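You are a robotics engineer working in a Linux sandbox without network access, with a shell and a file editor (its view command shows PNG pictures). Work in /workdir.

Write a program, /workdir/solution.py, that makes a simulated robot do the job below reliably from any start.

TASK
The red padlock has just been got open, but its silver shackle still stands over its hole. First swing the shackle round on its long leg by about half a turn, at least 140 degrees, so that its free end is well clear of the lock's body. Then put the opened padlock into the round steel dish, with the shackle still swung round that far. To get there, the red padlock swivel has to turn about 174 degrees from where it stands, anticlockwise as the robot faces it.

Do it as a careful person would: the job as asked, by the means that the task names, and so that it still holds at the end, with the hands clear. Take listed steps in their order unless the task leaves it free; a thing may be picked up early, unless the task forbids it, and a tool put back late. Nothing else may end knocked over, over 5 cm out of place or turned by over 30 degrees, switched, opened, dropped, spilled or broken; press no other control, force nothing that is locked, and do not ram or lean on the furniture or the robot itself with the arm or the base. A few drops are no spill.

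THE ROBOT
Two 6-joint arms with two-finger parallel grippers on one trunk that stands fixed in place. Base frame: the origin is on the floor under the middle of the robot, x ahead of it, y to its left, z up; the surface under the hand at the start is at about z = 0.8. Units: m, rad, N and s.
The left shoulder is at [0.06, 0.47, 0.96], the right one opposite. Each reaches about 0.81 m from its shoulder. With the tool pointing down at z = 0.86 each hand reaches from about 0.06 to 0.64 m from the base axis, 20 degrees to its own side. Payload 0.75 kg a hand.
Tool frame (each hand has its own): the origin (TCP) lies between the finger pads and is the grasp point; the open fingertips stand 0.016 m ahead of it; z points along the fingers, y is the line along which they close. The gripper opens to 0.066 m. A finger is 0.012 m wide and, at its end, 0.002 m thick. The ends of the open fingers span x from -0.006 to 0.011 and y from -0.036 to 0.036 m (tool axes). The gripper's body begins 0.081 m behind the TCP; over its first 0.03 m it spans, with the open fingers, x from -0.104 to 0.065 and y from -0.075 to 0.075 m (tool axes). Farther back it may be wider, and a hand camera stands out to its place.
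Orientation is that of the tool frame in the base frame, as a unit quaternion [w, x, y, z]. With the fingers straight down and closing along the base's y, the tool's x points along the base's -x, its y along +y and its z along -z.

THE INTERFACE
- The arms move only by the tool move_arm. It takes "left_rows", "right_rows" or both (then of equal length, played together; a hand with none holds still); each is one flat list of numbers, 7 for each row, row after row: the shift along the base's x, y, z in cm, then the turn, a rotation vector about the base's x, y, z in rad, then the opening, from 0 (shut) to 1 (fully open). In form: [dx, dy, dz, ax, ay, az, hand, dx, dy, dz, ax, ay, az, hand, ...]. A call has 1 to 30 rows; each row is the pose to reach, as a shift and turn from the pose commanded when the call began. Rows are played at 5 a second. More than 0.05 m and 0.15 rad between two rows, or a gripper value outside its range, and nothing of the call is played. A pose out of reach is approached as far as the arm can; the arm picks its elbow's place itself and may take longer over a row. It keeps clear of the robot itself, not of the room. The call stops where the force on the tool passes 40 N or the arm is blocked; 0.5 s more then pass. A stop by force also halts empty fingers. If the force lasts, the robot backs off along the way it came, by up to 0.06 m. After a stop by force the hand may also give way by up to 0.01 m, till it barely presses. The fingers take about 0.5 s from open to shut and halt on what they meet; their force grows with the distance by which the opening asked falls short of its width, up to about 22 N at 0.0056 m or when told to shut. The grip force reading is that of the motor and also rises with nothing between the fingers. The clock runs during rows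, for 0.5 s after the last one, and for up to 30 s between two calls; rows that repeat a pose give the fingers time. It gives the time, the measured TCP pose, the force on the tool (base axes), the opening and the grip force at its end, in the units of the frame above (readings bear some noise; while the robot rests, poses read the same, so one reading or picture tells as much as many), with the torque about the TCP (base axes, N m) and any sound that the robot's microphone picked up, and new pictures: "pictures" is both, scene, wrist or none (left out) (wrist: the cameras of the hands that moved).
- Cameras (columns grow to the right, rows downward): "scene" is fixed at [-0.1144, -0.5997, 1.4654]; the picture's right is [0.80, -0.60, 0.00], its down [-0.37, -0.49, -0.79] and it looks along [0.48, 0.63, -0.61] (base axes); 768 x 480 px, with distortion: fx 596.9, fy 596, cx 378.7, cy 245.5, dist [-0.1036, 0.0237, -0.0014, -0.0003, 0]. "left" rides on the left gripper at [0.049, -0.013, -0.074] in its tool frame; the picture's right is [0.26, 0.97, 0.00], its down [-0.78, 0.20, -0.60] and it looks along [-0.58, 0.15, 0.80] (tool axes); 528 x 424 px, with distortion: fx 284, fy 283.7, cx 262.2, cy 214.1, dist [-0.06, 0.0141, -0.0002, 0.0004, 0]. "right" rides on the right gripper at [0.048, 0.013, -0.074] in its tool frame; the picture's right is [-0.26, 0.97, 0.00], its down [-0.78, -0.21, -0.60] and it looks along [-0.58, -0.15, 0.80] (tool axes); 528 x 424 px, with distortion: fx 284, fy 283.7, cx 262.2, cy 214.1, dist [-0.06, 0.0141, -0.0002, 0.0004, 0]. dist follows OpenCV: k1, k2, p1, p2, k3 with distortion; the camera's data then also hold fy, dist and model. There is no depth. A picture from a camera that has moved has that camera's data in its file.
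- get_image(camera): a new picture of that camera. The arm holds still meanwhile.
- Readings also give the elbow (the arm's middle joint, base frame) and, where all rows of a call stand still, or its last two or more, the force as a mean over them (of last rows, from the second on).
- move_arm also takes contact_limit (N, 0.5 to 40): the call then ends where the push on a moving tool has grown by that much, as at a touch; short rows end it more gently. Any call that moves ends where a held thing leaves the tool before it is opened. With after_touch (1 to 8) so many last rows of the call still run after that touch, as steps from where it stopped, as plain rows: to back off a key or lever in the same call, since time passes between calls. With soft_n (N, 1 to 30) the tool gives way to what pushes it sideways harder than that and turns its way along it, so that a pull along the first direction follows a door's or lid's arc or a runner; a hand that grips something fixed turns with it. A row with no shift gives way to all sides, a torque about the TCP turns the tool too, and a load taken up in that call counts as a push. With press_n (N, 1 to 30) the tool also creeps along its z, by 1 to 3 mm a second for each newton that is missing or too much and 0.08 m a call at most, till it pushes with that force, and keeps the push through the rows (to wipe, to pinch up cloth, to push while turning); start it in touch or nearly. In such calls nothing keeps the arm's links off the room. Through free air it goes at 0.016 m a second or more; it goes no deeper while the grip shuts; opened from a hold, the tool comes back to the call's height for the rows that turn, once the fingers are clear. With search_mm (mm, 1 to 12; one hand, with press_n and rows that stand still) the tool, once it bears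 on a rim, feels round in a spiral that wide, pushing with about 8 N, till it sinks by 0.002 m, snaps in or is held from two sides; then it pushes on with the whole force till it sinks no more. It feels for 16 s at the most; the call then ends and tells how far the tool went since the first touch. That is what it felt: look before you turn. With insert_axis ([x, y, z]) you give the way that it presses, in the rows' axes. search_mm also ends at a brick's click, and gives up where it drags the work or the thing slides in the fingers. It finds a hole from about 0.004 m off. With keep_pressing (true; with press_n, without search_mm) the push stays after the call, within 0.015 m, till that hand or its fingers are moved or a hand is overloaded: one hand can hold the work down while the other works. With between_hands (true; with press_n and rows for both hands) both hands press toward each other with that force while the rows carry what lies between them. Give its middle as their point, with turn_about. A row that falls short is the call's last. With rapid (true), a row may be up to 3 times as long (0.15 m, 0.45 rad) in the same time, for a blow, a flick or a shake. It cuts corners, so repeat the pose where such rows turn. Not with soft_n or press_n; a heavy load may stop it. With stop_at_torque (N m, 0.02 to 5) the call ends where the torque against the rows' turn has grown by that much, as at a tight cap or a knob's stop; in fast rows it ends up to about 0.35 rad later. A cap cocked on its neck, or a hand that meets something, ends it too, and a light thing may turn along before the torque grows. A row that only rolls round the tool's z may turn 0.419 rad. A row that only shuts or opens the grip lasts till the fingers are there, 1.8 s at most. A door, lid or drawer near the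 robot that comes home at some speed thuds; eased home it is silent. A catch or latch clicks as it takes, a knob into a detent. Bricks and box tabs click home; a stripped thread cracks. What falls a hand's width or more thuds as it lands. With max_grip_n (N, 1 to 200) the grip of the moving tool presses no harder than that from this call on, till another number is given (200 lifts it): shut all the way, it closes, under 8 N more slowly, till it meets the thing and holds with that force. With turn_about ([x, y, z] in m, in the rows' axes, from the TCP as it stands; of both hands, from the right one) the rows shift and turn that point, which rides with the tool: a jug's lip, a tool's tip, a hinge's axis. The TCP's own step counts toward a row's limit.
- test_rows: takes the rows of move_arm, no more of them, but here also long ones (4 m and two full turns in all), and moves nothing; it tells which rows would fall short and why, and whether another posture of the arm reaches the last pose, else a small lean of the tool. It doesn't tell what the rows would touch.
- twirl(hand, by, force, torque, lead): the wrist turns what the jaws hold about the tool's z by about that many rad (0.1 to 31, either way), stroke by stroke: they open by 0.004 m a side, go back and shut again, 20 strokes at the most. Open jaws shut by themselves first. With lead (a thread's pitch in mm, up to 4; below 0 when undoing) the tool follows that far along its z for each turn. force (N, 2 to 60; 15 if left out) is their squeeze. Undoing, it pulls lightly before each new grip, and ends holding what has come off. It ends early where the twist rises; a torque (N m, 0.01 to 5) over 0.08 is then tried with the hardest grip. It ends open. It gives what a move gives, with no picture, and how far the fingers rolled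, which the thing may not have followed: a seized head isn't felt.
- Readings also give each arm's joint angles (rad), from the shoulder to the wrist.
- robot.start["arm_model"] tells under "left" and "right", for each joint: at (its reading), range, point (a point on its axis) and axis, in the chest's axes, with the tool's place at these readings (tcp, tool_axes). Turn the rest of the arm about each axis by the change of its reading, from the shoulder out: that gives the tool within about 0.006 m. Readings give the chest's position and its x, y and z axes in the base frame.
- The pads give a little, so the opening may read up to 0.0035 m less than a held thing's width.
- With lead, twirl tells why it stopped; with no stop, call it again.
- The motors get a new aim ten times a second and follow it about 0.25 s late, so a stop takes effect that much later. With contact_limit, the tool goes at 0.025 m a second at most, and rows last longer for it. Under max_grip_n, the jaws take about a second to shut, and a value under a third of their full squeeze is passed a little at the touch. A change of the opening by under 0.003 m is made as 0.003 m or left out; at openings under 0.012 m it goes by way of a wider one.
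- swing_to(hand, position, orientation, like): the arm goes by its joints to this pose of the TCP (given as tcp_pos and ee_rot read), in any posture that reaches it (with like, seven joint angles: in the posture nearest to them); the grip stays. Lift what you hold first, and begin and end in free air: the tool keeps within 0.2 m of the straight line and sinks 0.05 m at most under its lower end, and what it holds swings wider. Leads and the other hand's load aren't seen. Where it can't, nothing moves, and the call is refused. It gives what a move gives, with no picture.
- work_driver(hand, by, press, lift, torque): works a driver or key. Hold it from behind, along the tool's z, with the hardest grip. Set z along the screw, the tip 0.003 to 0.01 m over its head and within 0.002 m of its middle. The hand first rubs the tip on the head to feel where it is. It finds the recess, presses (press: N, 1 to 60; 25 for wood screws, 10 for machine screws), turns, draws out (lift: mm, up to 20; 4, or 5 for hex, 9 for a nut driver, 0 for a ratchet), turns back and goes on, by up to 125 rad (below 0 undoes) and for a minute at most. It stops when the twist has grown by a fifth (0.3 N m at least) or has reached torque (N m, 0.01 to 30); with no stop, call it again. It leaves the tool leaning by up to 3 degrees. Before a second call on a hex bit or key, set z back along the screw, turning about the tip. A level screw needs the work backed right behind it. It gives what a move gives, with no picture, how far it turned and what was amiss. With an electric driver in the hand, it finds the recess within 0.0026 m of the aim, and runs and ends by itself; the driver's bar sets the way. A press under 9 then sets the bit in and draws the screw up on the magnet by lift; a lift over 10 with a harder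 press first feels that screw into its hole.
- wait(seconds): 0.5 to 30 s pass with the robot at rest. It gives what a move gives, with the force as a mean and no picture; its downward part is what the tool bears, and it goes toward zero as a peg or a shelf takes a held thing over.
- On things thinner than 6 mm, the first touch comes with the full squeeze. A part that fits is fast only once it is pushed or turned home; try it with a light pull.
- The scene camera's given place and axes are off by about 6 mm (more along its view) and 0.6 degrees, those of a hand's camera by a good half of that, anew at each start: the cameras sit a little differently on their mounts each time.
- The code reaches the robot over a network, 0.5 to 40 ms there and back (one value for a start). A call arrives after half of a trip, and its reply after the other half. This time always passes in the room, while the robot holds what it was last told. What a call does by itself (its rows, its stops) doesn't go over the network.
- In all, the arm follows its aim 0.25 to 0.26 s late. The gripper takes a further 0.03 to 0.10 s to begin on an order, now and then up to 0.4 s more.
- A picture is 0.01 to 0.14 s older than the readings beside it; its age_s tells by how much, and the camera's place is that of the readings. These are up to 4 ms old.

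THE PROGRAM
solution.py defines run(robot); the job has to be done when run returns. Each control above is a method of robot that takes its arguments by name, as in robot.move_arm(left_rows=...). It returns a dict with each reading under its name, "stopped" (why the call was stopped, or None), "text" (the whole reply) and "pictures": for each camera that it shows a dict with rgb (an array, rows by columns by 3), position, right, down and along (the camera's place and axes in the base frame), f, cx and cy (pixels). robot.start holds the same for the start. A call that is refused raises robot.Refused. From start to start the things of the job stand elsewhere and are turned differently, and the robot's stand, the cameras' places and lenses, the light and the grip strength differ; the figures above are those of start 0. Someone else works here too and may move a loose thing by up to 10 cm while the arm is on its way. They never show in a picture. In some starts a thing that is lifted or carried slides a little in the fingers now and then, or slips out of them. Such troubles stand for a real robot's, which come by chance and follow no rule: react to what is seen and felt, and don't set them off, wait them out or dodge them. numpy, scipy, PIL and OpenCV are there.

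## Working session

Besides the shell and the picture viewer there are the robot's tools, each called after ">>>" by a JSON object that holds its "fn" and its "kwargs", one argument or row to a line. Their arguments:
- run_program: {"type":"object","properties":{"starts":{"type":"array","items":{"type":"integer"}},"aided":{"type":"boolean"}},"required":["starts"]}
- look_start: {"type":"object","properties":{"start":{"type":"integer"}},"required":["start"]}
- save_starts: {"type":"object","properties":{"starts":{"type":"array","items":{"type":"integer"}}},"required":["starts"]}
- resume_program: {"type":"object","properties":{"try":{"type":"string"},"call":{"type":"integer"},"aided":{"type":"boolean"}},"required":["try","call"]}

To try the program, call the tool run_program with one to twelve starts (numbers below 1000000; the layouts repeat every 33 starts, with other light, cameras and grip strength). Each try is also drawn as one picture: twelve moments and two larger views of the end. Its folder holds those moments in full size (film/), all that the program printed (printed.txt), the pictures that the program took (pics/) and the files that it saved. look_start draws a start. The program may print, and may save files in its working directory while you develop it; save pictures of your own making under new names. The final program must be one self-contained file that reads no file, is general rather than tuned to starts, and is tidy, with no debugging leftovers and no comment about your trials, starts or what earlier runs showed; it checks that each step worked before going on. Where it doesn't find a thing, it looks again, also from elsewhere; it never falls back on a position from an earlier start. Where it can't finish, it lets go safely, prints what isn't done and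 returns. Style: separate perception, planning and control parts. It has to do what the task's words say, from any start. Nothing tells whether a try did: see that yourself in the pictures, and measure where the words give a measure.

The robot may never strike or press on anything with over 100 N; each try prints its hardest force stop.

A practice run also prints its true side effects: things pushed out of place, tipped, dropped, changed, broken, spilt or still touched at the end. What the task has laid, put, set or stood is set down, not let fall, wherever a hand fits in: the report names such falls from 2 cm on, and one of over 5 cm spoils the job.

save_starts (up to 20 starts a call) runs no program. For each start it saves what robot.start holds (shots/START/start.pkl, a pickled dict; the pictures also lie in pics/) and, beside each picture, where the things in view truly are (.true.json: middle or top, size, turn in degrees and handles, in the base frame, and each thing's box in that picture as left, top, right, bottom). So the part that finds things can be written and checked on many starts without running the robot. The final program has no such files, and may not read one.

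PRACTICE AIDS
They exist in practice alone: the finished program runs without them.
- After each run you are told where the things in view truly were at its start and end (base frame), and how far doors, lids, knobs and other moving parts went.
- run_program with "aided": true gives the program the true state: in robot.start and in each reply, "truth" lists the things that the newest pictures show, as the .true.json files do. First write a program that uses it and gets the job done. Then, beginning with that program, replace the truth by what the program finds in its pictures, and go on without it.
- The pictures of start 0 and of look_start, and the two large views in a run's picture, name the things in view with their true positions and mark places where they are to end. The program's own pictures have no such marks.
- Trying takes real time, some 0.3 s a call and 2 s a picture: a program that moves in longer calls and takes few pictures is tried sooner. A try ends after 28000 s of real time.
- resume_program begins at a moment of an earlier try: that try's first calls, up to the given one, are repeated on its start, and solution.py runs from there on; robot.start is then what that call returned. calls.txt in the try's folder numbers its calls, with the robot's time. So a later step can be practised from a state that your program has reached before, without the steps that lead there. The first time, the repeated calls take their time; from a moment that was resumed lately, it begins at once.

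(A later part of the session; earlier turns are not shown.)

```bash
cd /workdir; cat src/a_geometry.py src/b_perception.py
```

```text
"""Swing the red padlock's shackle round by half a turn and lay the lock in the steel dish.

One hand holds the lock by its sides, a little above the bench, while the shut fingers of
the other push the shackle round its long leg. The lock is then laid in the dish; where the
holding hand can't do the next step, the lock is set down and taken again. Every step is
guided and checked by fitting a model of the lock to the hand cameras' pictures.

The lock's frame has its origin in the middle of the body, x towards the shackle and y
towards the hole of the short leg. The swing is the shackle's turn about x, from the hole.
"""
from collections import namedtuple
from copy import copy
from functools import lru_cache
from itertools import product

import cv2
import numpy as np
from scipy.spatial.transform import Rotation

# ----------------------------------------------------------------------------------------
# Shapes and frames
# ----------------------------------------------------------------------------------------

DEG = np.pi / 180
BENCH_Z = 0.8
WORK_AREA = (0.12, -0.6), (0.7, 0.38)  # corners of the part of the bench that is searched

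HALF_LENGTH, HALF_WIDTH, HALF_THICKNESS = 0.0165, 0.019, 0.0075
BODY_ROUNDNESS = 3.0  # exponent of the body's cross-section
LEG_Y = 0.0125  # the legs' distance from the lock's middle
ARCH_X = 0.0335  # where the legs pass into the arch
WIRE_RADIUS = 0.003
KEY_X, KEY_RADIUS = -0.028, 0.0105

DISH_RADIUS, DISH_FLOOR_RADIUS, DISH_HEIGHT, DISH_FLOOR_HEIGHT = 0.073, 0.058, 0.042, 0.014

FULL_GAP = 0.066
FINGERTIP = np.array([0.003, 0.0, 0.016])  # middle of the fingertips, tool frame
FINGERTIP_HALF_WIDTH = 0.005
# Corners of a finger's outline as its hand's camera sees it; y counts from the pad.
FINGER_OUTLINE = np.array([[0.0120, 0.0193, -0.014], [0.0084, -0.0001, 0.016],
                           [-0.0021, -0.0001, 0.016], [-0.0124, 0.0026, -0.014]])


def turn(vector):
    return cv2.Rodrigues(np.array(vector, float))[0]


def turn_between(start, end):
    return Rotation.from_matrix(end @ start.T).as_rotvec()


def wrapped(angle):
    return (angle + np.pi) % (2 * np.pi) - np.pi


class Pose:
    """A place p and axes R. `a @ b` chains two poses, `a @ points` maps points."""

    def __init__(self, p=(0, 0, 0), R=np.eye(3)):
        self.p, self.R = np.array(p, float), np.array(R, float)

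    def __matmul__(self, other):
        if isinstance(other, Pose):
            return Pose(self.p + self.R @ other.p, self.R @ other.R)
        return np.asarray(other) @ self.R.T + self.p

    def inverse(self):
        return Pose(-self.R.T @ self.p, self.R.T)

    def shifted(self, shift):
        return Pose(self.p + shift, self.R)

    def raised(self, height):
        return self.shifted([0, 0, height])

    def backed(self, distance):
        return self.shifted(-distance * self.R[:, 2])

    def nudged(self, change):
        return Pose(self.p + change[:3], turn(change[3:6]) @ self.R)

    def towards(self, other, share):
        return self.nudged(share * np.r_[other.p - self.p, turn_between(self.R, other.R)])

    @property
    def heading(self):
        return np.arctan2(self.R[1, 0], self.R[0, 0])


TURNED_OVER = Pose(R=np.diag([1, -1, -1]))
END_FOR_END = Pose(R=np.diag([-1, -1, 1]))


def level(place, heading):
    return Pose(place, turn([0, 0, heading]))


def ring(count):
    angles = np.linspace(0, 2 * np.pi, count, endpoint=False)
    return np.c_[np.cos(angles), np.sin(angles), np.zeros(count)]


def body_section(x):
    unit = ring(40)[:, :2]
    section = np.sign(unit) * np.abs(unit) ** (2 / BODY_ROUNDNESS)
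    return np.c_[np.full(len(unit), x), section * [HALF_WIDTH, HALF_THICKNESS]]


END_FACE = body_section(HALF_LENGTH)
BODY = np.vstack([END_FACE, body_section(-HALF_LENGTH)])
KEY = [KEY_X, 0, 0] + KEY_RADIUS * ring(12)


def round_long_leg(x, radius, angle):
    return np.stack(np.broadcast_arrays(
        x, radius * np.cos(angle) - LEG_Y, radius * np.sin(angle)), -1)


def shackle(swing):
    """Points along the middle of the wire, from the long leg's root to the free end."""
    arch = np.linspace(0, np.pi, 12)
    leg = np.linspace(HALF_LENGTH + 0.005, ARCH_X, 5)[:-1]
    x = np.r_[leg, ARCH_X + LEG_Y * np.sin(arch), leg[::-1]]
    radius = LEG_Y * np.r_[np.zeros(4), 1 - np.cos(arch), np.full(4, 2)]
    return round_long_leg(x, radius, swing)


# ----------------------------------------------------------------------------------------
# Perception
# ----------------------------------------------------------------------------------------

# body and wire: how well the picture bears out the body's outline and the shackle.
Sighting = namedtuple('Sighting', 'pose swing body wire')
Ridges = namedtuple('Ridges', 'pixels normals radius misses clarity seen')


def camera_pose(picture):
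    axes = np.array([picture['right'], picture['down'], picture['along']]).T
    return Pose(picture['position'], Rotation.from_matrix(axes).as_matrix())


class View:
    """A picture with its lens and the pose of its camera."""

    def __init__(self, picture, pose=None):
        self.pose = pose or camera_pose(picture)
        self.focal = np.array([picture['f'], picture.get('fy', picture['f'])], float)
        self.centre = np.array([picture['cx'], picture['cy']], float)
        self.distortion = np.array(picture.get('dist', np.zeros(5)), float)
        self.rgb = cv2.GaussianBlur(np.asarray(picture['rgb'], np.float32), (0, 0), 0.6)
        self.size = np.array(self.rgb.shape[1::-1])

    def carried_by(self, pose):
        """The same picture, with the camera's pose given in another frame."""
        view = copy(self)
        view.pose = pose
        return view

    def project(self, points):
        local = (points - self.pose.p) @ self.pose.R
        flat = np.clip(local[..., :2] / np.maximum(local[..., 2:], 1e-6), -3, 3)
        x, y = flat[..., 0], flat[..., 1]
        k1, k2, p1, p2, k3 = self.distortion
        r = x * x + y * y
        bent = np.stack([x * k + 2 * p1 * x * y + p2 * (r + 2 * x * x),
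                         y * k + 2 * p2 * x * y + p1 * (r + 2 * y * y)], -1)
        return bent * self.focal + self.centre

    def ray(self, pixel):
        flat = ((pixel - self.centre) / self.focal).reshape(1, 1, 2)
        flat = cv2.undistortPoints(flat, np.eye(3), self.distortion).ravel()
        return self.pose.R @ np.r_[flat, 1]

    def pixels_per_metre(self, points):
        return self.focal[0] / np.maximum((points - self.pose.p) @ self.pose.R[:, 2], 0.01)

    def shows(self, pixels, border=0):
        return ((pixels >= border) & (pixels <= self.size - 1 - border)).all(-1)

    def colours(self, pixels):
        grid = np.float32(pixels).reshape(-1, pixels.shape[-2], 2)
        found = cv2.remap(self.rgb, grid, None, cv2.INTER_LINEAR,
                          borderMode=cv2.BORDER_REPLICATE)
        return found.reshape(*pixels.shape[:-1], 3)

    def profiles(self, pixels, normals, offsets):
        """Colours along each pixel's normal."""
        return self.colours(pixels[:, None] + offsets[..., None] * normals[:, None])


def ramp(value, low, high):
    return np.clip((value - low) / (high - low), 0, 1)


def chroma(rgb):
    total = rgb.sum(-1) + 15
    return (rgb[..., 0] - rgb[..., 1]) / total, (rgb[..., 1] - rgb[..., 2]) / total


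def redness(rgb):
    red, yellow = chroma(rgb)
    return ramp(np.minimum(red - 2.2 * yellow, red - 0.04), 0.01, 0.06) * (rgb[..., 0] > 32)


def woodness(rgb):
    red, yellow = chroma(rgb)
    return ramp(yellow, 0.07, 0.13) * ramp(red, 0.0, 0.04) * ramp(rgb[..., 0], 55, 80)


def steelness(rgb):
    return ramp(np.hypot(*chroma(rgb)), 0.14, 0.08) * ramp(rgb.max(-1), 55, 95)


def sideways(directions):
    normals = np.c_[directions[:, 1], -directions[:, 0]]
    return normals / (np.linalg.norm(normals, axis=1, keepdims=True) + 1e-9)


def peak_middle(offsets, strength, width):
    """Per row: the middle of the highest peak."""
    offsets = np.broadcast_to(offsets, strength.shape)
    peak = np.take_along_axis(offsets, strength.argmax(1)[:, None], 1)
    weight = np.maximum(strength - 0.4 * strength.max(1, keepdims=True), 0)
    weight = weight * (np.abs(offsets - peak) <= width) + 1e-9
    return (weight * offsets).sum(1) / weight.sum(1)


def improve(state, spread, pixels_of, normals, misses, weights):
    """One Gauss-Newton step that moves model pixels along their normals by their misses."""
    pixels = pixels_of(state)
    slopes = np.array([((pixels_of(state + step) - pixels) * normals).sum(1) / 1e-5
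                       for step in 1e-5 * np.eye(len(state))])
    stiffness = np.asarray(spread) ** -2.0
    return state + np.linalg.solve((slopes * weights) @ slopes.T + np.diag(stiffness),
                                   slopes @ (weights * misses) - stiffness * state)


def fit_mount(picture, mount, gap):
    """The hand camera's true pose in the tool frame, from the edges of the fingers.

    Also gives the share of these edges that were found.
    """
    points, directions = [], []
    for side in (-1, 1):
        corners = (FINGER_OUTLINE + [0, gap / 2, 0]) * [1, side, 1]
        for start, end in zip(corners, corners[1:]):
            points.append(start + np.linspace(0.15, 0.85, 10)[:, None] * (end - start))
            directions.append(np.tile(side * (start - end), (10, 1)))
    points, directions = np.vstack(points), np.vstack(directions)
    view = View(picture, mount)

    def pixels_of(state):
        view.pose = mount.nudged(state)
        return view.project(points)

    def contrast(state):
        inner, outer = view.profiles(pixels_of(state), normals, np.array([-2.5, 2.5])).max(-1).T
        return (np.clip(outer - inner, 0, 40) * (inner < 90)).mean()

    normals = sideways(view.project(points + 0.01 * directions) - view.project(points))
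    across, along = np.arange(-6, 7) / 1000, np.arange(-9, 10, 3) / 1000
    state = max((np.r_[mount.R @ shift, 0, 0, 0] for shift in product(across, across, along)),
                key=contrast)
    for reach in (5, 4, 3, 3):
        offsets = np.arange(-reach, reach + 0.1, 0.5)
        brightness = view.profiles(pixels_of(state), normals, offsets).max(-1)
        rise = np.gradient(brightness, axis=1) * (brightness[:, :1] < 90)
        misses, found = peak_middle(offsets, rise, 2), rise.max(1) > 4
        weights = 2 * found / (1 + (3 * misses / reach) ** 2)
        state = improve(state, [0.003] * 6, pixels_of, normals, misses, weights)
    return mount.nudged(state), np.mean(found & (np.abs(misses) < 0.7))


def outline(view, pose, shape, count=70):
    """Points spread along a convex shape's outline, and the outward normals in the picture."""
    pixels = view.project(pose @ shape)
    hull = cv2.convexHull(np.float32(pixels), returnPoints=False)[:, 0]
    hull = np.r_[hull, hull[0]]
    edges = np.diff(pixels[hull], axis=0)
    way = np.r_[0, np.cumsum(np.linalg.norm(edges, axis=1) + 1e-6)]
    stops = (np.arange(count) + 0.5) / count * way[-1]
    edge = np.searchsorted(way, stops) - 1
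    share = ((stops - way[edge]) / np.diff(way)[edge])[:, None]
    return shape[hull[edge]] * (1 - share) + shape[hull[edge + 1]] * share, sideways(edges[edge])


def red_edges(view, pixels, normals, reach):
    """Along each normal: where the red ends, whether it does, and the brightness beyond."""
    offsets = np.arange(-reach - 4, reach + 4.1, 0.5)
    red = np.float32(redness(view.profiles(pixels, normals, offsets)))
    red = cv2.morphologyEx(red, cv2.MORPH_CLOSE, np.ones((1, 9)))  # fills in highlights
    step = np.float32([[1] * 7 + [0] + [-1] * 7]) / 7
    fall, offsets = cv2.filter2D(red, -1, step)[:, 8:-8], offsets[8:-8]
    rough = offsets[(fall - 0.1 * np.abs(offsets) / reach).argmax(1)]
    colours = view.profiles(pixels, normals, rough[:, None] + np.arange(-4.5, 4.6, 0.5))
    outer = colours[:, -4:].mean(1)
    contrast = colours[:, :4].mean(1) - outer
    size = (contrast ** 2).sum(1) + 1e-6
    blend = ((colours[:, 3:-3] - outer[:, None]) * contrast[:, None]).sum(-1) / size[:, None]
    found = (fall.max(1) > 0.4) & (size > 15 ** 2) & view.shows(pixels, 5)
    return rough - 3.25 + 0.5 * np.clip(blend, 0, 1).sum(1), found, outer.max(1)


def hidden_by_body(view, pose, points):
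    sight = pose.inverse() @ view.pose.p - points
    sight /= np.linalg.norm(sight, axis=1, keepdims=True)
    probes = points[:, None] + np.linspace(0.003, 0.06, 20)[:, None] * sight[:, None]
    x, y, z = np.abs(probes / [HALF_LENGTH, HALF_WIDTH, HALF_THICKNESS]).T
    return ((x < 1) & (y ** BODY_ROUNDNESS + z ** BODY_ROUNDNESS < 1)).any(0)


def appearance(rgb):
    red, yellow = chroma(rgb)
    return np.stack([rgb.mean(-1) / 130, 2 * red, 4.5 * yellow], -1)


def wire_ridges(view, pose, swing, reach):
    """Across the shackle: where a stripe unlike both of its sides lies, and how clearly."""
    points = shackle(swing)
    pixels = view.project(pose @ points)
    normals = sideways(np.gradient(pixels, axis=0))
    radius = WIRE_RADIUS * view.pixels_per_metre(pose @ points)[:, None]
    count = int(np.ceil(4 * reach / radius.mean()))
    offsets = radius * np.arange(-count - 6, count + 7) / 4
    looks = appearance(view.profiles(pixels, normals, offsets))

    def beside(quarters):
        return looks[:, 6 + quarters:looks.shape[1] - 6 + quarters]

    unlike = [[np.linalg.norm(beside(core) - beside(flank), axis=-1) for core in range(-2, 3)]
              for flank in (-6, 6)]
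    strength, offsets = np.min(unlike, 0).mean(0), offsets[:, 6:-6]
    seen = view.shows(pixels, 2) & ~hidden_by_body(view, pose, points)
    return Ridges(pixels, normals, radius[:, 0], peak_middle(offsets, strength, radius),
                  ramp(strength.max(1), 0.1, 0.5) * seen, seen)


def wire_support(view, pose, swing):
    """Positive where the picture shows the shackle so; parts in line count only once."""
    ridges = wire_ridges(view, pose, swing, 0.4 * WIRE_RADIUS * view.pixels_per_metre(pose.p))
    apart = np.linalg.norm(ridges.pixels[:, None] - ridges.pixels, axis=-1)
    crowd = np.maximum(1 - apart / (2 * ridges.radius), 0).sum(1)
    return ((ridges.clarity - 0.25) * ridges.seen / crowd).sum() / 8


def red_outline(view, pose, close):
    """The body's outline as far as it is red.

    The end that faces the camera may mirror the bench and look brown. It is left out till
    the fit is close, and then its colour tells at which of its rims the red ends.
    """
    points, normals = outline(view, pose, BODY)
    eye = pose.inverse() @ view.pose.p
    end = np.sign(eye[0]) * points[:, 0] > HALF_LENGTH - 1e-5
    if abs(eye[0]) < HALF_LENGTH + 0.1 * abs(eye[2]) or not 0 < end.mean() < 0.6:
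        return points, normals
    if not close:
        return points[~end], normals[~end]
    if redness(view.colours(view.project(pose @ (points[end] * [1, 0.8, 0])))).mean() < 0.5:
        points[end, 2] = np.copysign(points[end, 2], eye[2])
    return points, normals


def fit_lock(view, pose, swing, spread, reach=12):
    """Fit the lock's pose to the body's outline, and to the shackle if a swing is given.

    spread: how far the place, the turn (both in the view's axes) and the swing may be off.
    """
    state = np.zeros(7)

    def pixels_of(state):
        model = points if swing is None else np.vstack([points, shackle(swing + state[6])])
        return view.project(pose.nudged(state) @ model)

    for stage, reach in enumerate(np.round(np.maximum(reach * 0.6 ** np.arange(7), 2))):
        now = pose.nudged(state)
        points, normals = red_outline(view, now, stage > 3)
        misses, found, beyond = red_edges(view, view.project(now @ points), normals, reach)
        found &= beyond > 60  # a dark neighbour is a finger, which may hide the true edge
        body = np.mean(found & (np.abs(misses) < 1.2))
        noise = np.full(len(misses), 0.7)
        if swing is not None:
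            ridges = wire_ridges(view, now, swing + state[6], reach)
            normals, misses = np.vstack([normals, ridges.normals]), np.r_[misses, ridges.misses]
            found, noise = np.r_[found, ridges.clarity ** 2], np.r_[noise, 0.15 * ridges.radius + 0.3]
        weights = 0.3 * found / noise ** 2 / (1 + (misses / (noise + reach / 3)) ** 2)
        state = improve(state, spread, pixels_of, normals, misses, weights)
    pose = pose.nudged(state)
    if swing is None:
        return Sighting(pose, None, body, 0.0)
    swing = wrapped(swing + state[6])
    return Sighting(pose, swing, body, wire_support(view, pose, swing))


def leg_support(view, pose):
    """Positive where the leg taken for the long one enters the body and the other doesn't."""
    if (pose.inverse() @ view.pose.p)[0] < HALF_LENGTH + 0.01:
        return 0.0
    roots = [[[HALF_LENGTH + x, leg + y, 0] for x in (0, 0.001) for y in (-0.001, 0, 0.001)]
             for leg in (-LEG_Y, LEG_Y)]
    long, short = view.colours(view.project(pose @ roots))[..., 2].mean(1)
    return 0.2 * np.clip((long - short) / (long + short + 20) * 2, -1, 1)


def key_support(view, pose):
    """How clearly a brass disc shows where the key's head should be."""
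    middle = np.array([KEY_X, 0, 0])
    rim = (KEY - middle)[KEY[:, 0] < KEY_X + 0.003]
    pixels = view.project(pose @ (middle + np.array([0.75 * rim, 1.3 * rim])))
    head, around = appearance(view.colours(pixels))
    brass = ramp(np.median(head[:, 2]), 0.3, 0.6)
    return 0.25 * brass * ramp(np.linalg.norm(head - around, axis=1), 0.1, 0.5).mean()


def best_reading(view, poses, spread, last=None):
    """Of some poses that suit the body, the one whose shackle and key show best.

    Where the picture leaves it open, the reading stays with the last one.
    """
    def marks(pose):
        return leg_support(view, pose) + key_support(view, pose)

    def sameness(pose, swing):
        if not last or pose.R[:, 1] @ last.pose.R[:, 1] < 0.7:
            return 0.0
        return 0.05 + 0.15 * ramp(abs(wrapped(swing - last.swing)), 35 * DEG, 10 * DEG)

    guesses = []
    for pose in poses:
        support, swing = max((wire_support(view, pose, swing) + sameness(pose, swing), swing)
                             for swing in np.arange(-180, 180, 8) * DEG)
        guesses.append((support + marks(pose), pose, swing))
    guesses.sort(key=lambda guess: -guess[0])
    fits = [fit_lock(view, pose, swing, spread, 4) for _, pose, swing in guesses[:4]]
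    return max(fits, key=lambda fit: fit.body + fit.wire + marks(fit.pose) + sameness(*fit[:2]))


def red_places(view):
    """Places on the bench that show a red patch of about the lock's size, likeliest first."""
    mask = cv2.morphologyEx(np.uint8(redness(view.rgb) > 0.5), cv2.MORPH_CLOSE, np.ones((3, 3)))
    _, _, boxes, middles = cv2.connectedComponentsWithStats(mask)
    places = []
    for area, middle in zip(boxes[1:, cv2.CC_STAT_AREA], middles[1:]):
        ray = view.ray(middle)
        if area < 30 or ray[2] > -0.2:
            continue
        place = view.pose.p + ray * (BENCH_Z + HALF_THICKNESS - view.pose.p[2]) / ray[2]
        size = area / cv2.contourArea(cv2.convexHull(np.float32(view.project(place + BODY))))
        around = view.colours(view.project(place + 0.04 * ring(24)))
        ground = np.maximum(woodness(around), steelness(around)).mean()
        if 0.25 < size < 2.2 and ground > 0.3 and (np.clip(place[:2], *WORK_AREA) == place[:2]).all():
            places.append((abs(np.log(size)) - ground, place))
    return [place for _, place in sorted(places, key=lambda item: item[0])]


LYING_SPREAD = [0.02, 0.02, 0.01, 0.06, 0.06, 0.3, 0.3]
HELD_SPREAD = [0.005, 0.001, 0.005, 0.05, 0.2, 0.02, 0.3]


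def find_lying_lock(view):
    """The lock on the bench or in the dish, lying any way round, or None."""
    for place in red_places(view)[:2]:
        fits = [fit_lock(view, level(place, heading), None, LYING_SPREAD)
                for heading in np.arange(0, 180, 30) * DEG]
        first = max(fits, key=lambda fit: fit.body)
        across = [fit for fit in fits if abs(fit.pose.R[:, 0] @ first.pose.R[:, 0]) < 0.7]
        bodies = [first] + sorted(across, key=lambda fit: -fit.body)[:1]
        poses = [fit.pose @ end @ face for fit in bodies
                 for end in (Pose(), END_FOR_END) for face in (Pose(), TURNED_OVER)]
        lock = best_reading(view, poses, LYING_SPREAD)
        if lock.body > 0.35 and lock.wire > 0:
            return lock
    return None


def follow_lying_lock(view, last):
    """The lock at or close to where it was last seen, or None."""
    body = fit_lock(view, level(last.pose.p, last.pose.heading), None, LYING_SPREAD, 25)
    lock = best_reading(view, [body.pose, body.pose @ TURNED_OVER], LYING_SPREAD, last)
    return lock if lock.body > 0.45 and lock.wire > 0 else find_lying_lock(view)


def find_held_lock(view, last):
    """The lock between the fingers, for a view in the tool frame, or None."""
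    starts = [last.pose.nudged(np.array([0, -last.pose.p[1], 0, 0, pitch * DEG, 0]))
              for pitch in (0, -15, 15, -35, 35)]
    poses = [fit_lock(view, start, None, HELD_SPREAD, 16).pose for start in starts]
    lock = best_reading(view, poses + [pose @ TURNED_OVER for pose in poses], HELD_SPREAD, last)
    return lock if lock.body > 0.25 else None


def find_end_face(view, pose):
    """A lock's pose, shifted within the plane of its red end face to where that shows, or None."""
    points, normals = outline(view, pose, END_FACE)

    def contrast(shift):
        pixels = view.project(pose @ (points + shift))
        return (redness(view.profiles(pixels, normals, np.array([-5, -2, 2, 5]))) @ [1, 1, -1, -1]).mean()

    across = np.arange(-24, 25) / 1000
    shift = max(product([0], across, across), key=contrast)
    return pose @ Pose(shift) if contrast(shift) > 0.4 else None


def fit_rim(view, middle):
    """The dish's middle from where steel gives way to wood, and the share of rim seen."""
    circle, state = ring(72), np.zeros(3)

    def pixels_of(state):
        return view.project(middle + state + DISH_RADIUS * circle)

    scale = view.pixels_per_metre(middle)
    for reach in np.maximum(scale * np.array([0.016, 0.01, 0.005, 0.003]), 2):
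        pixels = pixels_of(state)
        normals = sideways(np.roll(pixels, 1, 0) - np.roll(pixels, -1, 0))
        offsets = np.arange(-reach - 4, reach + 4.1)
        colours = view.profiles(pixels, normals, offsets)
        strength = steelness(colours)[:, :-8] * woodness(colours)[:, 8:]
        misses = peak_middle(offsets[4:-4], strength, 6)
        found = (strength.max(1) > 0.4) & view.shows(pixels, 5)
        weights = found / (1 + (3 * misses / reach) ** 2) / 4
        state = improve(state, [0.03, 0.03, 0.004], pixels_of, normals, misses, weights)
    return middle + state, np.mean(found & (np.abs(misses) < max(1.5, 0.0015 * scale)))


def find_dish(view):
    """The middle of the dish's floor, or None."""
    cell, rim_z = 0.004, BENCH_Z + DISH_HEIGHT
    x, y = np.meshgrid(*(np.arange(low, high, cell) for low, high in zip(*WORK_AREA)))
    points = np.stack([x, y, np.full_like(x, rim_z)], -1)
    pixels = view.project(points)
    colours, shown = view.colours(pixels), view.shows(pixels)
    steel, wood = np.float32(steelness(colours) * shown), np.float32(woodness(colours) * shown)
    steps = np.arange(-24, 25) * cell
    radius = np.hypot(steps, steps[:, None]) / DISH_RADIUS
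    disc, band = np.float32(radius < 0.92), np.float32((radius > 1.08) & (radius < 1.3))
    inside = cv2.filter2D(steel - wood, -1, disc / disc.sum())
    around = cv2.filter2D(wood, -1, band / band.sum())
    score, fits = np.maximum(inside, 0) * around, []
    for _ in range(3):
        best = points.reshape(-1, 3)[score.argmax()]
        if score.max() < 0.03:
            break
        fits.append(fit_rim(view, best))
        score[np.linalg.norm(points - best, axis=-1) < 0.04] = 0
    middle, share = max(fits, key=lambda fit: fit[1], default=(None, 0))
    return np.r_[middle[:2], BENCH_Z + DISH_FLOOR_HEIGHT] if share > 0.27 else None


def bare_share(views, place, radius):
    """The share of a round patch of the bench that some view shows as bare wood."""
    points = [place[0], place[1], BENCH_Z] + np.vstack([radius * ring(20), radius / 2 * ring(10)])
    bare = np.zeros(len(points))
    for view in views:
        pixels = view.project(points)
        bare = np.maximum(bare, woodness(view.colours(pixels)) * view.shows(pixels))
    return bare.mean()
```

```bash
cd /workdir; cat src/c_planning.py src/d_control.py
```

```text
# ----------------------------------------------------------------------------------------
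# Planning
# ----------------------------------------------------------------------------------------

SIDES = {'left': 1, 'right': -1}
OTHER = {'left': 'right', 'right': 'left'}

SWING_AIM, SWING_ENOUGH, SWING_LEAST = 170 * DEG, 159 * DEG, 148 * DEG
GRIP_POINT = FINGERTIP - [0, 0, 0.0062]  # the lock's middle when the tips are on the bench
WIDE_GAP, NARROW_GAP = 0.064, 0.05
LOOK_DISTANCE = 0.09
PUSH_X, PUSH_RADIUS, PUSH_STANDOFF = 0.034, 0.023, 0.07
PUSH_LEAD = 24 * DEG  # how far the shackle runs ahead of the pushing fingertips
PUSH_AXES = np.array([[0, 0, -1], [0, -1, 0], [-1, 0, 0]])
SWUNG_MIDDLE = np.array([0.005, -0.011, 0])  # the point that goes over the dish's middle
RELAY_COST = 12

Plan = namedtuple('Plan', 'cost pose side gap', defaults=[None] * 3)
NO_PLAN = Plan(np.inf)


def cheapest(plans):
    return min([NO_PLAN, *plans], key=lambda plan: plan.cost)


def angle_about(axis, start, end):
    return np.arctan2(np.linalg.det([axis, start, end]), start @ end - (start @ axis) * (end @ axis))


class Arm:
    """An arm's kinematics: waist, shoulder, elbow and a wrist of three crossing axes."""

    def __init__(self, start, side):
        model = start['arm_model'][side]
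        chest = Pose(start['chest position'], np.transpose(start['chest axes']))
        lengths = np.linalg.norm(model['axis'], axis=1)
        self.used = lengths > 0.5
        self.axes = np.array(model['axis'])[self.used] / lengths[self.used, None] @ chest.R.T
        self.points = chest @ np.array(model['point'])[self.used]
        self.rest = np.array(model['at'])[self.used]
        self.limits = np.array(model['range'])[self.used].T
        tool = chest @ Pose(model['tcp'], np.transpose(model['tool_axes']))
        self.tool = Pose(tool.p, Rotation.from_matrix(tool.R).as_matrix())

    def pose(self, joints):
        motion = Pose()
        for axis, point, angle in zip(self.axes, self.points, joints - self.rest):
            rotation = turn(axis * angle)
            motion = motion @ Pose(point - rotation @ point, rotation)
        return motion @ self.tool

    def reach(self, pose):
        """From the shoulder to the wrist."""
        return pose @ self.tool.inverse() @ self.points[4] - self.points[1]

    def joints(self, pose):
        upper, fore = np.diff(self.points[[1, 2, 4]], axis=0)
        reach, axes = self.reach(pose), self.axes
        waist = angle_about(axes[0], upper + fore, reach)
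        cosine = (reach @ reach - upper @ upper - fore @ fore) / 2
        cosine /= np.linalg.norm(upper) * np.linalg.norm(fore)
        elbow = np.arccos(np.clip(cosine, -1, 1)) - angle_about(axes[2], upper, fore)
        swivel, bend = turn(waist * axes[0]), turn(elbow * axes[2])
        shoulder = angle_about(axes[1], upper + bend @ fore, swivel.T @ reach)
        wrist = (swivel @ turn(shoulder * axes[1]) @ bend).T @ pose.R @ self.tool.R.T
        pitch = angle_about(axes[4], axes[3], axes[5])
        frame = np.c_[axes[3], axes[4], np.cross(axes[3], axes[4])]
        wrist = Rotation.from_matrix(frame.T @ wrist @ turn(pitch * axes[4]) @ frame)
        return wrapped(self.rest + np.r_[waist, shoulder, elbow, wrist.as_euler('XYX') - [0, pitch, 0]])

    def strain(self, pose):
        """How awkward a pose is: a stretched arm, a straight wrist, joints near their ends."""
        stretch = np.linalg.norm(self.reach(pose))
        if not 0.22 < stretch < 0.597:
            return np.inf
        joints = self.joints(pose)
        room = np.minimum(joints - self.limits[0], self.limits[1] - joints)
        room[4] = min(room[4], joints[4] - 0.1)
        if room.min() < 0.1:
            return np.inf
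        return ((max(stretch - 0.54, 0) / 0.02) ** 2 + (joints[3] / 1.5) ** 2
                + (np.maximum(0.5 - room, 0) ** 2).sum() * 25)

    def line(self, start, end, step):
        """Poses along a straight line, turning the way that the joints can."""
        first, last = self.joints(start), self.joints(end)
        count = int(np.ceil(max(np.linalg.norm(end.p - start.p) / step,
                                np.abs(last - first).max() / (4 * step), 1)))
        return [Pose(start.p + share * (end.p - start.p), self.pose(first + share * (last - first)).R)
                for share in np.arange(1, count + 1) / count]


GRIPPER_BODY = np.array(list(product(np.linspace(-0.11, 0.07, 13), np.linspace(-0.08, 0.08, 11),
                                     [-0.075, -0.11])))


@lru_cache
def hand_shape(gap):
    """Points on the fingers and, with a margin, on the gripper's body."""
    fingers = [FINGERTIP + [edge * (FINGERTIP_HALF_WIDTH + 0.2 * back),
                            side * min(gap / 2 + 0.002 + 0.55 * back, 0.075), -back]
               for back, edge, side in product(np.arange(0, 0.09, 0.01), (-1, 1), (-1, 1))]
    return np.vstack([fingers, GRIPPER_BODY])


def lock_shape(lock):
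    wire = shackle(lock.swing)
    return lock.pose @ np.vstack([BODY, KEY, wire + [0, 0, WIRE_RADIUS], wire - [0, 0, WIRE_RADIUS]])


def clearance(points, dish, margin=0.004):
    """The least height of some points over the bench and over the dish's widened wall."""
    radii = [DISH_FLOOR_RADIUS - margin, DISH_RADIUS - margin,
             DISH_RADIUS + margin + 0.008, DISH_RADIUS + margin + 0.01]
    wall = np.interp(np.hypot(*(points - dish).T[:2]), radii,
                     [DISH_FLOOR_HEIGHT, DISH_HEIGHT, DISH_HEIGHT, 0])
    return (points[:, 2] - BENCH_Z - wall).min()


def transfer(arm, start, goal, shape, dish, height, step):
    """Up, across and down, so that a shape in the tool frame passes at a height over all."""
    across = arm.line(start, goal, step)
    level_z = max([pose.p[2] + height - clearance(pose @ shape, dish, 0.025)
                   for pose in across[:-1]], default=BENCH_Z)
    up, over = (pose.raised(max(level_z - pose.p[2], 0)) for pose in (start, goal))
    return arm.line(start, up, step) + arm.line(up, over, step) + arm.line(over, goal, step)


def upright(pose):
    return pose if pose.R[2, 2] > 0 else pose @ TURNED_OVER


def face_up(held):
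    """From the held lock's upright frame, whose z is on the hand's side, to its own frame."""
    return Pose() if held.pose.R[2, 2] < 0 else TURNED_OVER


def unwound(swing):
    """The swing counted from the stop that ends its turn, a little beyond the half turn."""
    return wrapped(swing - 20 * DEG) + 20 * DEG


def is_swung(lock, least=SWING_ENOUGH):
    return unwound(lock.swing) >= least


def is_in_dish(lock, dish):
    return np.hypot(*(lock.pose.p - dish)[:2]) < DISH_FLOOR_RADIUS


def is_firm(held):
    """Whether the fingers have the lock well between their pads."""
    off = held.pose.p - GRIP_POINT
    return abs(off[0]) < 0.008 and off[2] < 0.0045


def frees_shackle(held):
    """Whether the hand's camera sees the shackle, and the other hand has room to push it."""
    return -20 * DEG < np.arctan2(-held.pose.R[2, 0], held.pose.R[0, 0]) < 24 * DEG


def grasp(lean, facing=Pose()):
    """The tool in the upright lock's frame; its camera is on the shackle's side at first."""
    return facing @ Pose(R=turn([0, lean * DEG, 0])) @ TURNED_OVER @ Pose(-GRIP_POINT)


GRASPS = [Plan(((lean - 12) / 15) ** 2 + cost, grasp(lean, facing))
          for facing, cost in ((Pose(), 0), (END_FOR_END, 3))
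          for lean in (-30, -15, 0, 8, 15, 25, 35, 45)]
HEADINGS = np.arange(0, 360, 22.5) * DEG
SPOTS = [np.array([x, y, BENCH_Z])
         for x in np.arange(0.28, 0.47, 0.045) for y in np.arange(-0.15, 0.21, 0.05)]


def bench_cost(arm, tool, dish, gap):
    """The cost of a pose with the fingertips on the bench, and of the way to it."""
    if min(clearance(tool.backed(back) @ hand_shape(gap), dish) for back in (0, 0.03)) < -0.003:
        return np.inf
    return max(arm.strain(tool), arm.strain(tool.backed(LOOK_DISTANCE)))


def plan_look(arms, tools, place):
    """The hand and the pose for a close look at a place."""
    def cost(side, pose):
        way = np.abs(arms[side].joints(pose) - arms[side].joints(tools[side]))
        return arms[side].strain(pose) + way.max()

    poses = [(level(place, heading) @ grasp(lean)).backed(LOOK_DISTANCE + 0.02)
             for heading in HEADINGS for lean in (10, 30)]
    return cheapest(Plan(cost(side, pose), pose, side) for side in arms for pose in poses)


def plan_touchdown(arm, held, place, heading, dish, middle=np.zeros(3)):
    """The tool's pose that lays the held lock down with one of its points over a place."""
    shape = np.vstack([lock_shape(held), hand_shape(NARROW_GAP)[:4]])
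    for pitch in (0, -20, 20, -40, 40, -60, 60):
        lock = level(place, heading) @ Pose(R=turn([0, pitch * DEG, 0])) @ face_up(held)
        tool = lock @ Pose(-middle) @ held.pose.inverse()
        if -tool.R[2, 2] > np.cos(48 * DEG):
            tool = tool.raised(place[2] - (tool @ shape)[:, 2].min())
            return Plan(bench_cost(arm, tool, dish, NARROW_GAP) + abs(pitch) / 10, tool)
    return NO_PLAN


def plan_placing(arm, held, dish):
    return cheapest(plan_touchdown(arm, held, dish, heading, dish, SWUNG_MIDDLE)
                    for heading in HEADINGS)


def pusher_at(lock_pose, tip):
    """The pushing tool, facing the lock's end with its tips at a point of the lock's frame."""
    return Pose(lock_pose @ tip, upright(lock_pose).R @ PUSH_AXES) @ Pose(-FINGERTIP)


def pusher_on_arc(lock_pose, x, angle):
    return pusher_at(lock_pose, round_long_leg(x, PUSH_RADIUS, angle))


def plan_station(arms, side, held, dish, spots):
    """Where to hold the lock, low over bare bench, with its shackle to the other hand."""
    def plan(spot, height):
        lock = level(spot.pose + [0, 0, height], -SIDES[side] * 90 * DEG)
        lock = lock @ Pose(R=turn([0, -40 * DEG, 0])) @ face_up(held)
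        holder = lock @ held.pose.inverse()
        pushers = [pusher_on_arc(lock, x, angle * DEG)
                   for x, angle in ((PUSH_X, -90), (PUSH_X, 90), (PUSH_STANDOFF, 0))]
        points = [holder @ hand_shape(2 * HALF_WIDTH), holder @ lock_shape(held)]
        if clearance(np.vstack(points + [p @ hand_shape(0) for p in pushers]), dish, 0.02) < 0.01:
            return NO_PLAN
        strain = arms[side].strain(holder) + max(map(arms[OTHER[side]].strain, pushers))
        return Plan(spot.cost + strain + 100 * (height - 0.05), holder)

    if not frees_shackle(held):
        return NO_PLAN
    return cheapest(plan(spot, height) for spot in spots for height in (0.05, 0.08))


def free_spots(views, dish):
    """Places beside the dish, the cheaper the more bare wood shows there."""
    return [Plan(10 * (1 - bare_share(views, spot, 0.06)) + 5 * np.hypot(*(spot - [0.37, 0, 0])[:2]), spot)
            for spot in SPOTS if np.hypot(*(spot - dish)[:2]) > DISH_RADIUS + 0.075]


class GraspChooser:
    """Weighs the grasps by how well they serve the step that comes next."""

    def __init__(self, arms, swing, dish, spots):
        self.arms, self.dish, self.options = arms, dish, []
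        spots = sorted(spots, key=lambda spot: spot.cost)[:8]
        for side, option in product(arms, GRASPS):
            held = Sighting(option.pose.inverse(), swing, 1, 1)
            onward = plan_placing(arms[side], held, dish).cost
            if not is_swung(held):
                onward = plan_station(arms, side, held, dish, spots).cost + min(onward, 3)
            self.options.append(Plan(option.cost + min(onward, RELAY_COST), option.pose, side))
        self.options.sort(key=lambda option: option.cost)

    def grasp_for(self, pose, limit=np.inf):
        lock = level(pose.p, pose.heading)
        lock = lock.raised(HALF_THICKNESS - clearance(pose.p[None], self.dish))
        best = Plan(limit)
        for option, (gap, cost) in product(self.options, ((WIDE_GAP, 0), (NARROW_GAP, 1))):
            cost += option.cost
            if cost < best.cost:
                cost += bench_cost(self.arms[option.side], lock @ option.pose, self.dish, gap)
                best = min(best, option._replace(cost=cost, gap=gap), key=lambda plan: plan.cost)
        return best if best.pose else NO_PLAN


def plan_relay(arms, side, held, dish, spots):
    """Where to lay the lock down so that a hand can take it well for the next step."""
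    chooser, best = GraspChooser(arms, held.swing, dish, spots), NO_PLAN
    for spot, heading in product(sorted(spots, key=lambda spot: spot.cost), HEADINGS):
        if spot.cost + chooser.options[0].cost >= best.cost:
            break
        down = plan_touchdown(arms[side], held, spot.pose, heading, dish)
        cost = spot.cost + down.cost
        if cost < best.cost:
            cost += chooser.grasp_for(level(spot.pose, heading), best.cost - cost).cost
            best = cheapest([best, down._replace(cost=cost)])
    return best


def parked(side):
    return Pose([0.3, SIDES[side] * 0.36, 1.07], np.diag([-1, 1, -1]))


def lookouts():
    """Poses from which the hands' cameras cover the bench between them."""
    for x, y, side in product((0.36, 0.26, 0.44), (0.08, 0.24), SIDES):
        yield side, Pose([x, SIDES[side] * y, 1.03], np.diag([-1, 1, -1]))


# ----------------------------------------------------------------------------------------
# Control
# ----------------------------------------------------------------------------------------

FAST, STEADY, SLOW = 0.035, 0.02, 0.008  # metres a row
ROW_SHIFT, ROW_TURN, CALL_ROWS = 0.045, 0.14, 29
HELD_GAPS = (0.03, 0.043)


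class Setback(Exception):
    """A step did not work out; the job goes on from a fresh look."""


class Friction:
    """How far each joint rests from its aim: by a sag, and by a lag behind its last move."""

    def __init__(self):
        lags = [0.003, 0.02, 0.011, 0.004, 0.004, 0.004]
        self.state = np.c_[np.zeros(6), lags]
        self.doubt = np.array([np.diag([0.006, lag / 2]) ** 2 for lag in lags])

    def aims(self, joints, aim, course):
        """Aims that take the joints along a course, and how far each last runs one way."""
        aims, run = [], np.zeros(6)
        for goal in course:
            change = goal - joints
            moves, way = np.abs(change) > 0.0015, np.sign(change)
            run = np.where(moves, np.where(way == np.sign(run), run, 0) + change, run)
            aim = np.where(moves, goal - self.state[:, 0] + way * self.state[:, 1], aim)
            joints = np.where(moves, goal, joints)
            aims.append(aim)
        return aims, run

    def learn(self, misses, runs, travel):
        """A Kalman step for each joint that came to rest at one end of its slack."""
        size = np.linalg.norm(travel)
        self.doubt += np.diag([0.0005 ** 2 + (0.012 * size) ** 2, 0.0003 ** 2 + (0.006 * size) ** 2])
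        for state, doubt, miss, run, moved in zip(self.state, self.doubt, misses, runs, travel):
            if abs(run) > 0.02 or moved * np.sign(run) > 0.0015:
                weights = np.array([1, -np.sign(run)])
            elif abs(miss - state[0]) > state[1]:
                weights = np.array([1, np.sign(miss - state[0])])
            else:
                continue
            gain = doubt @ weights / (weights @ doubt @ weights + 0.0012 ** 2)
            state += gain * (miss - weights @ state)
            state[1] = np.clip(state[1], 0.001, 0.04)
            doubt -= np.outer(gain, weights @ doubt)


class Hand:
    """One arm with its gripper and camera. `readings` is shared between the hands."""

    def __init__(self, robot, side, readings):
        self.robot, self.side, self.readings = robot, side, readings
        self.arm, self.friction = Arm(robot.start, side), Friction()
        self.aim, self.opening, self.held = self.joints, min(self.gap / FULL_GAP, 1), None
        picture = robot.start['pictures'][side]
        self.given_mount = self.pose.inverse() @ camera_pose(picture)
        self.mount, self.mount_share = fit_mount(picture, self.given_mount, self.gap)

    @property
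    def pose(self):
        w, x, y, z = self.readings[self.side + '_ee_rot']
        return Pose(self.readings[self.side + '_tcp_pos'], Rotation.from_quat([x, y, z, w]).as_matrix())

    @property
    def joints(self):
        return np.array(self.readings[self.side + '_joint angles'])[self.arm.used]

    @property
    def gap(self):
        return self.readings[self.side + '_finger_gap']

    def grips_lock(self):
        return self.opening == 0 and HELD_GAPS[0] < self.gap < HELD_GAPS[1]

    def check_hold(self):
        if self.held and not self.grips_lock():
            self.held = None
            raise Setback('the lock slipped out of the fingers')

    def play(self, poses):
        """Send commanded poses as rows; gives why the arm stopped, if it did."""
        base = self.arm.pose(self.aim)
        rows = [float(value) for pose in poses
                for value in (*100 * (pose.p - base.p), *turn_between(base.R, pose.R), self.opening)]
        try:
            reply = self.robot.move_arm(**{self.side + '_rows': rows})
        except self.robot.Refused as refusal:
            raise Setback(f'the {self.side} arm refused a move: {refusal}') from None
        self.readings.update(reply)
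        self.aim = self.joints if reply['stopped'] else self.arm.joints(poses[-1])
        self.check_hold()
        return reply['stopped']

    def follow(self, path, touching=False):
        """Go through some poses; when touching, the arm may end short of the last one."""
        before = self.joints
        offset = self.arm.pose(before).p - self.pose.p
        course = [self.arm.joints(pose.shifted(offset)) for pose in path]
        aims, runs = self.friction.aims(before, self.aim, course)
        poses = [self.arm.pose(self.aim)]
        for start, end in zip([poses[0], *map(self.arm.pose, aims)], map(self.arm.pose, aims)):
            count = int(np.ceil(max(np.linalg.norm(end.p - start.p) / ROW_SHIFT,
                                    np.linalg.norm(turn_between(start.R, end.R)) / ROW_TURN)))
            poses += [start.towards(end, (index + 1) / count) for index in range(count)]
        for first in range(1, len(poses), CALL_ROWS):
            part = poses[first:first + CALL_ROWS]
            stopped = self.play(part + part[-1:])
            if stopped and touching:
                return
            if stopped:
                raise Setback(f'the {self.side} arm was stopped: {stopped}')
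        if not touching:
            self.friction.learn(self.joints - self.aim, runs, self.joints - before)

    def go(self, target, step=STEADY, touching=False):
        self.follow(self.arm.line(self.pose, target, step), touching)

    def settle(self, target, step=STEADY, tolerance=0.002):
        """Go to a pose, and mend what the arm falls short by."""
        for _ in range(3):
            self.go(target, step)
            if np.linalg.norm(self.pose.p - target.p) < tolerance:
                return

    def travel(self, goal, dish):
        """Go over the things on the bench; with the lock as low as that allows."""
        shape, height, step = hand_shape(FULL_GAP), 0.04, FAST
        if self.held:
            shape = np.vstack([hand_shape(2 * HALF_WIDTH), lock_shape(self.held)])
            height, step = 0.018, STEADY
        self.follow(transfer(self.arm, self.pose, goal, shape, dish, height, step))

    def set_gap(self, gap):
        if abs(self.opening - gap / FULL_GAP) > 0.01:
            self.opening, self.held = gap / FULL_GAP, None
            self.play([self.arm.pose(self.aim)] * 4)

    def look(self):
        """A view from the hand's camera, in the base frame as this arm reads it."""
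        picture = self.robot.get_image(camera=self.side)['pictures'][self.side]
        if self.mount_share < 0.9 and self.gap > NARROW_GAP:
            fit = fit_mount(picture, self.given_mount, self.gap)
            if fit[1] > self.mount_share:
                self.mount, self.mount_share = fit
        return View(picture, camera_pose(picture) @ self.given_mount.inverse() @ self.mount)

    def look_at_held(self):
        """See how the lock sits in the fingers by now; gives the view."""
        self.check_hold()
        view = self.look()
        held = find_held_lock(view.carried_by(self.mount), self.held)
        if not held:
            raise Setback("the lock doesn't show between the fingers")
        self.held = held
        return view
```

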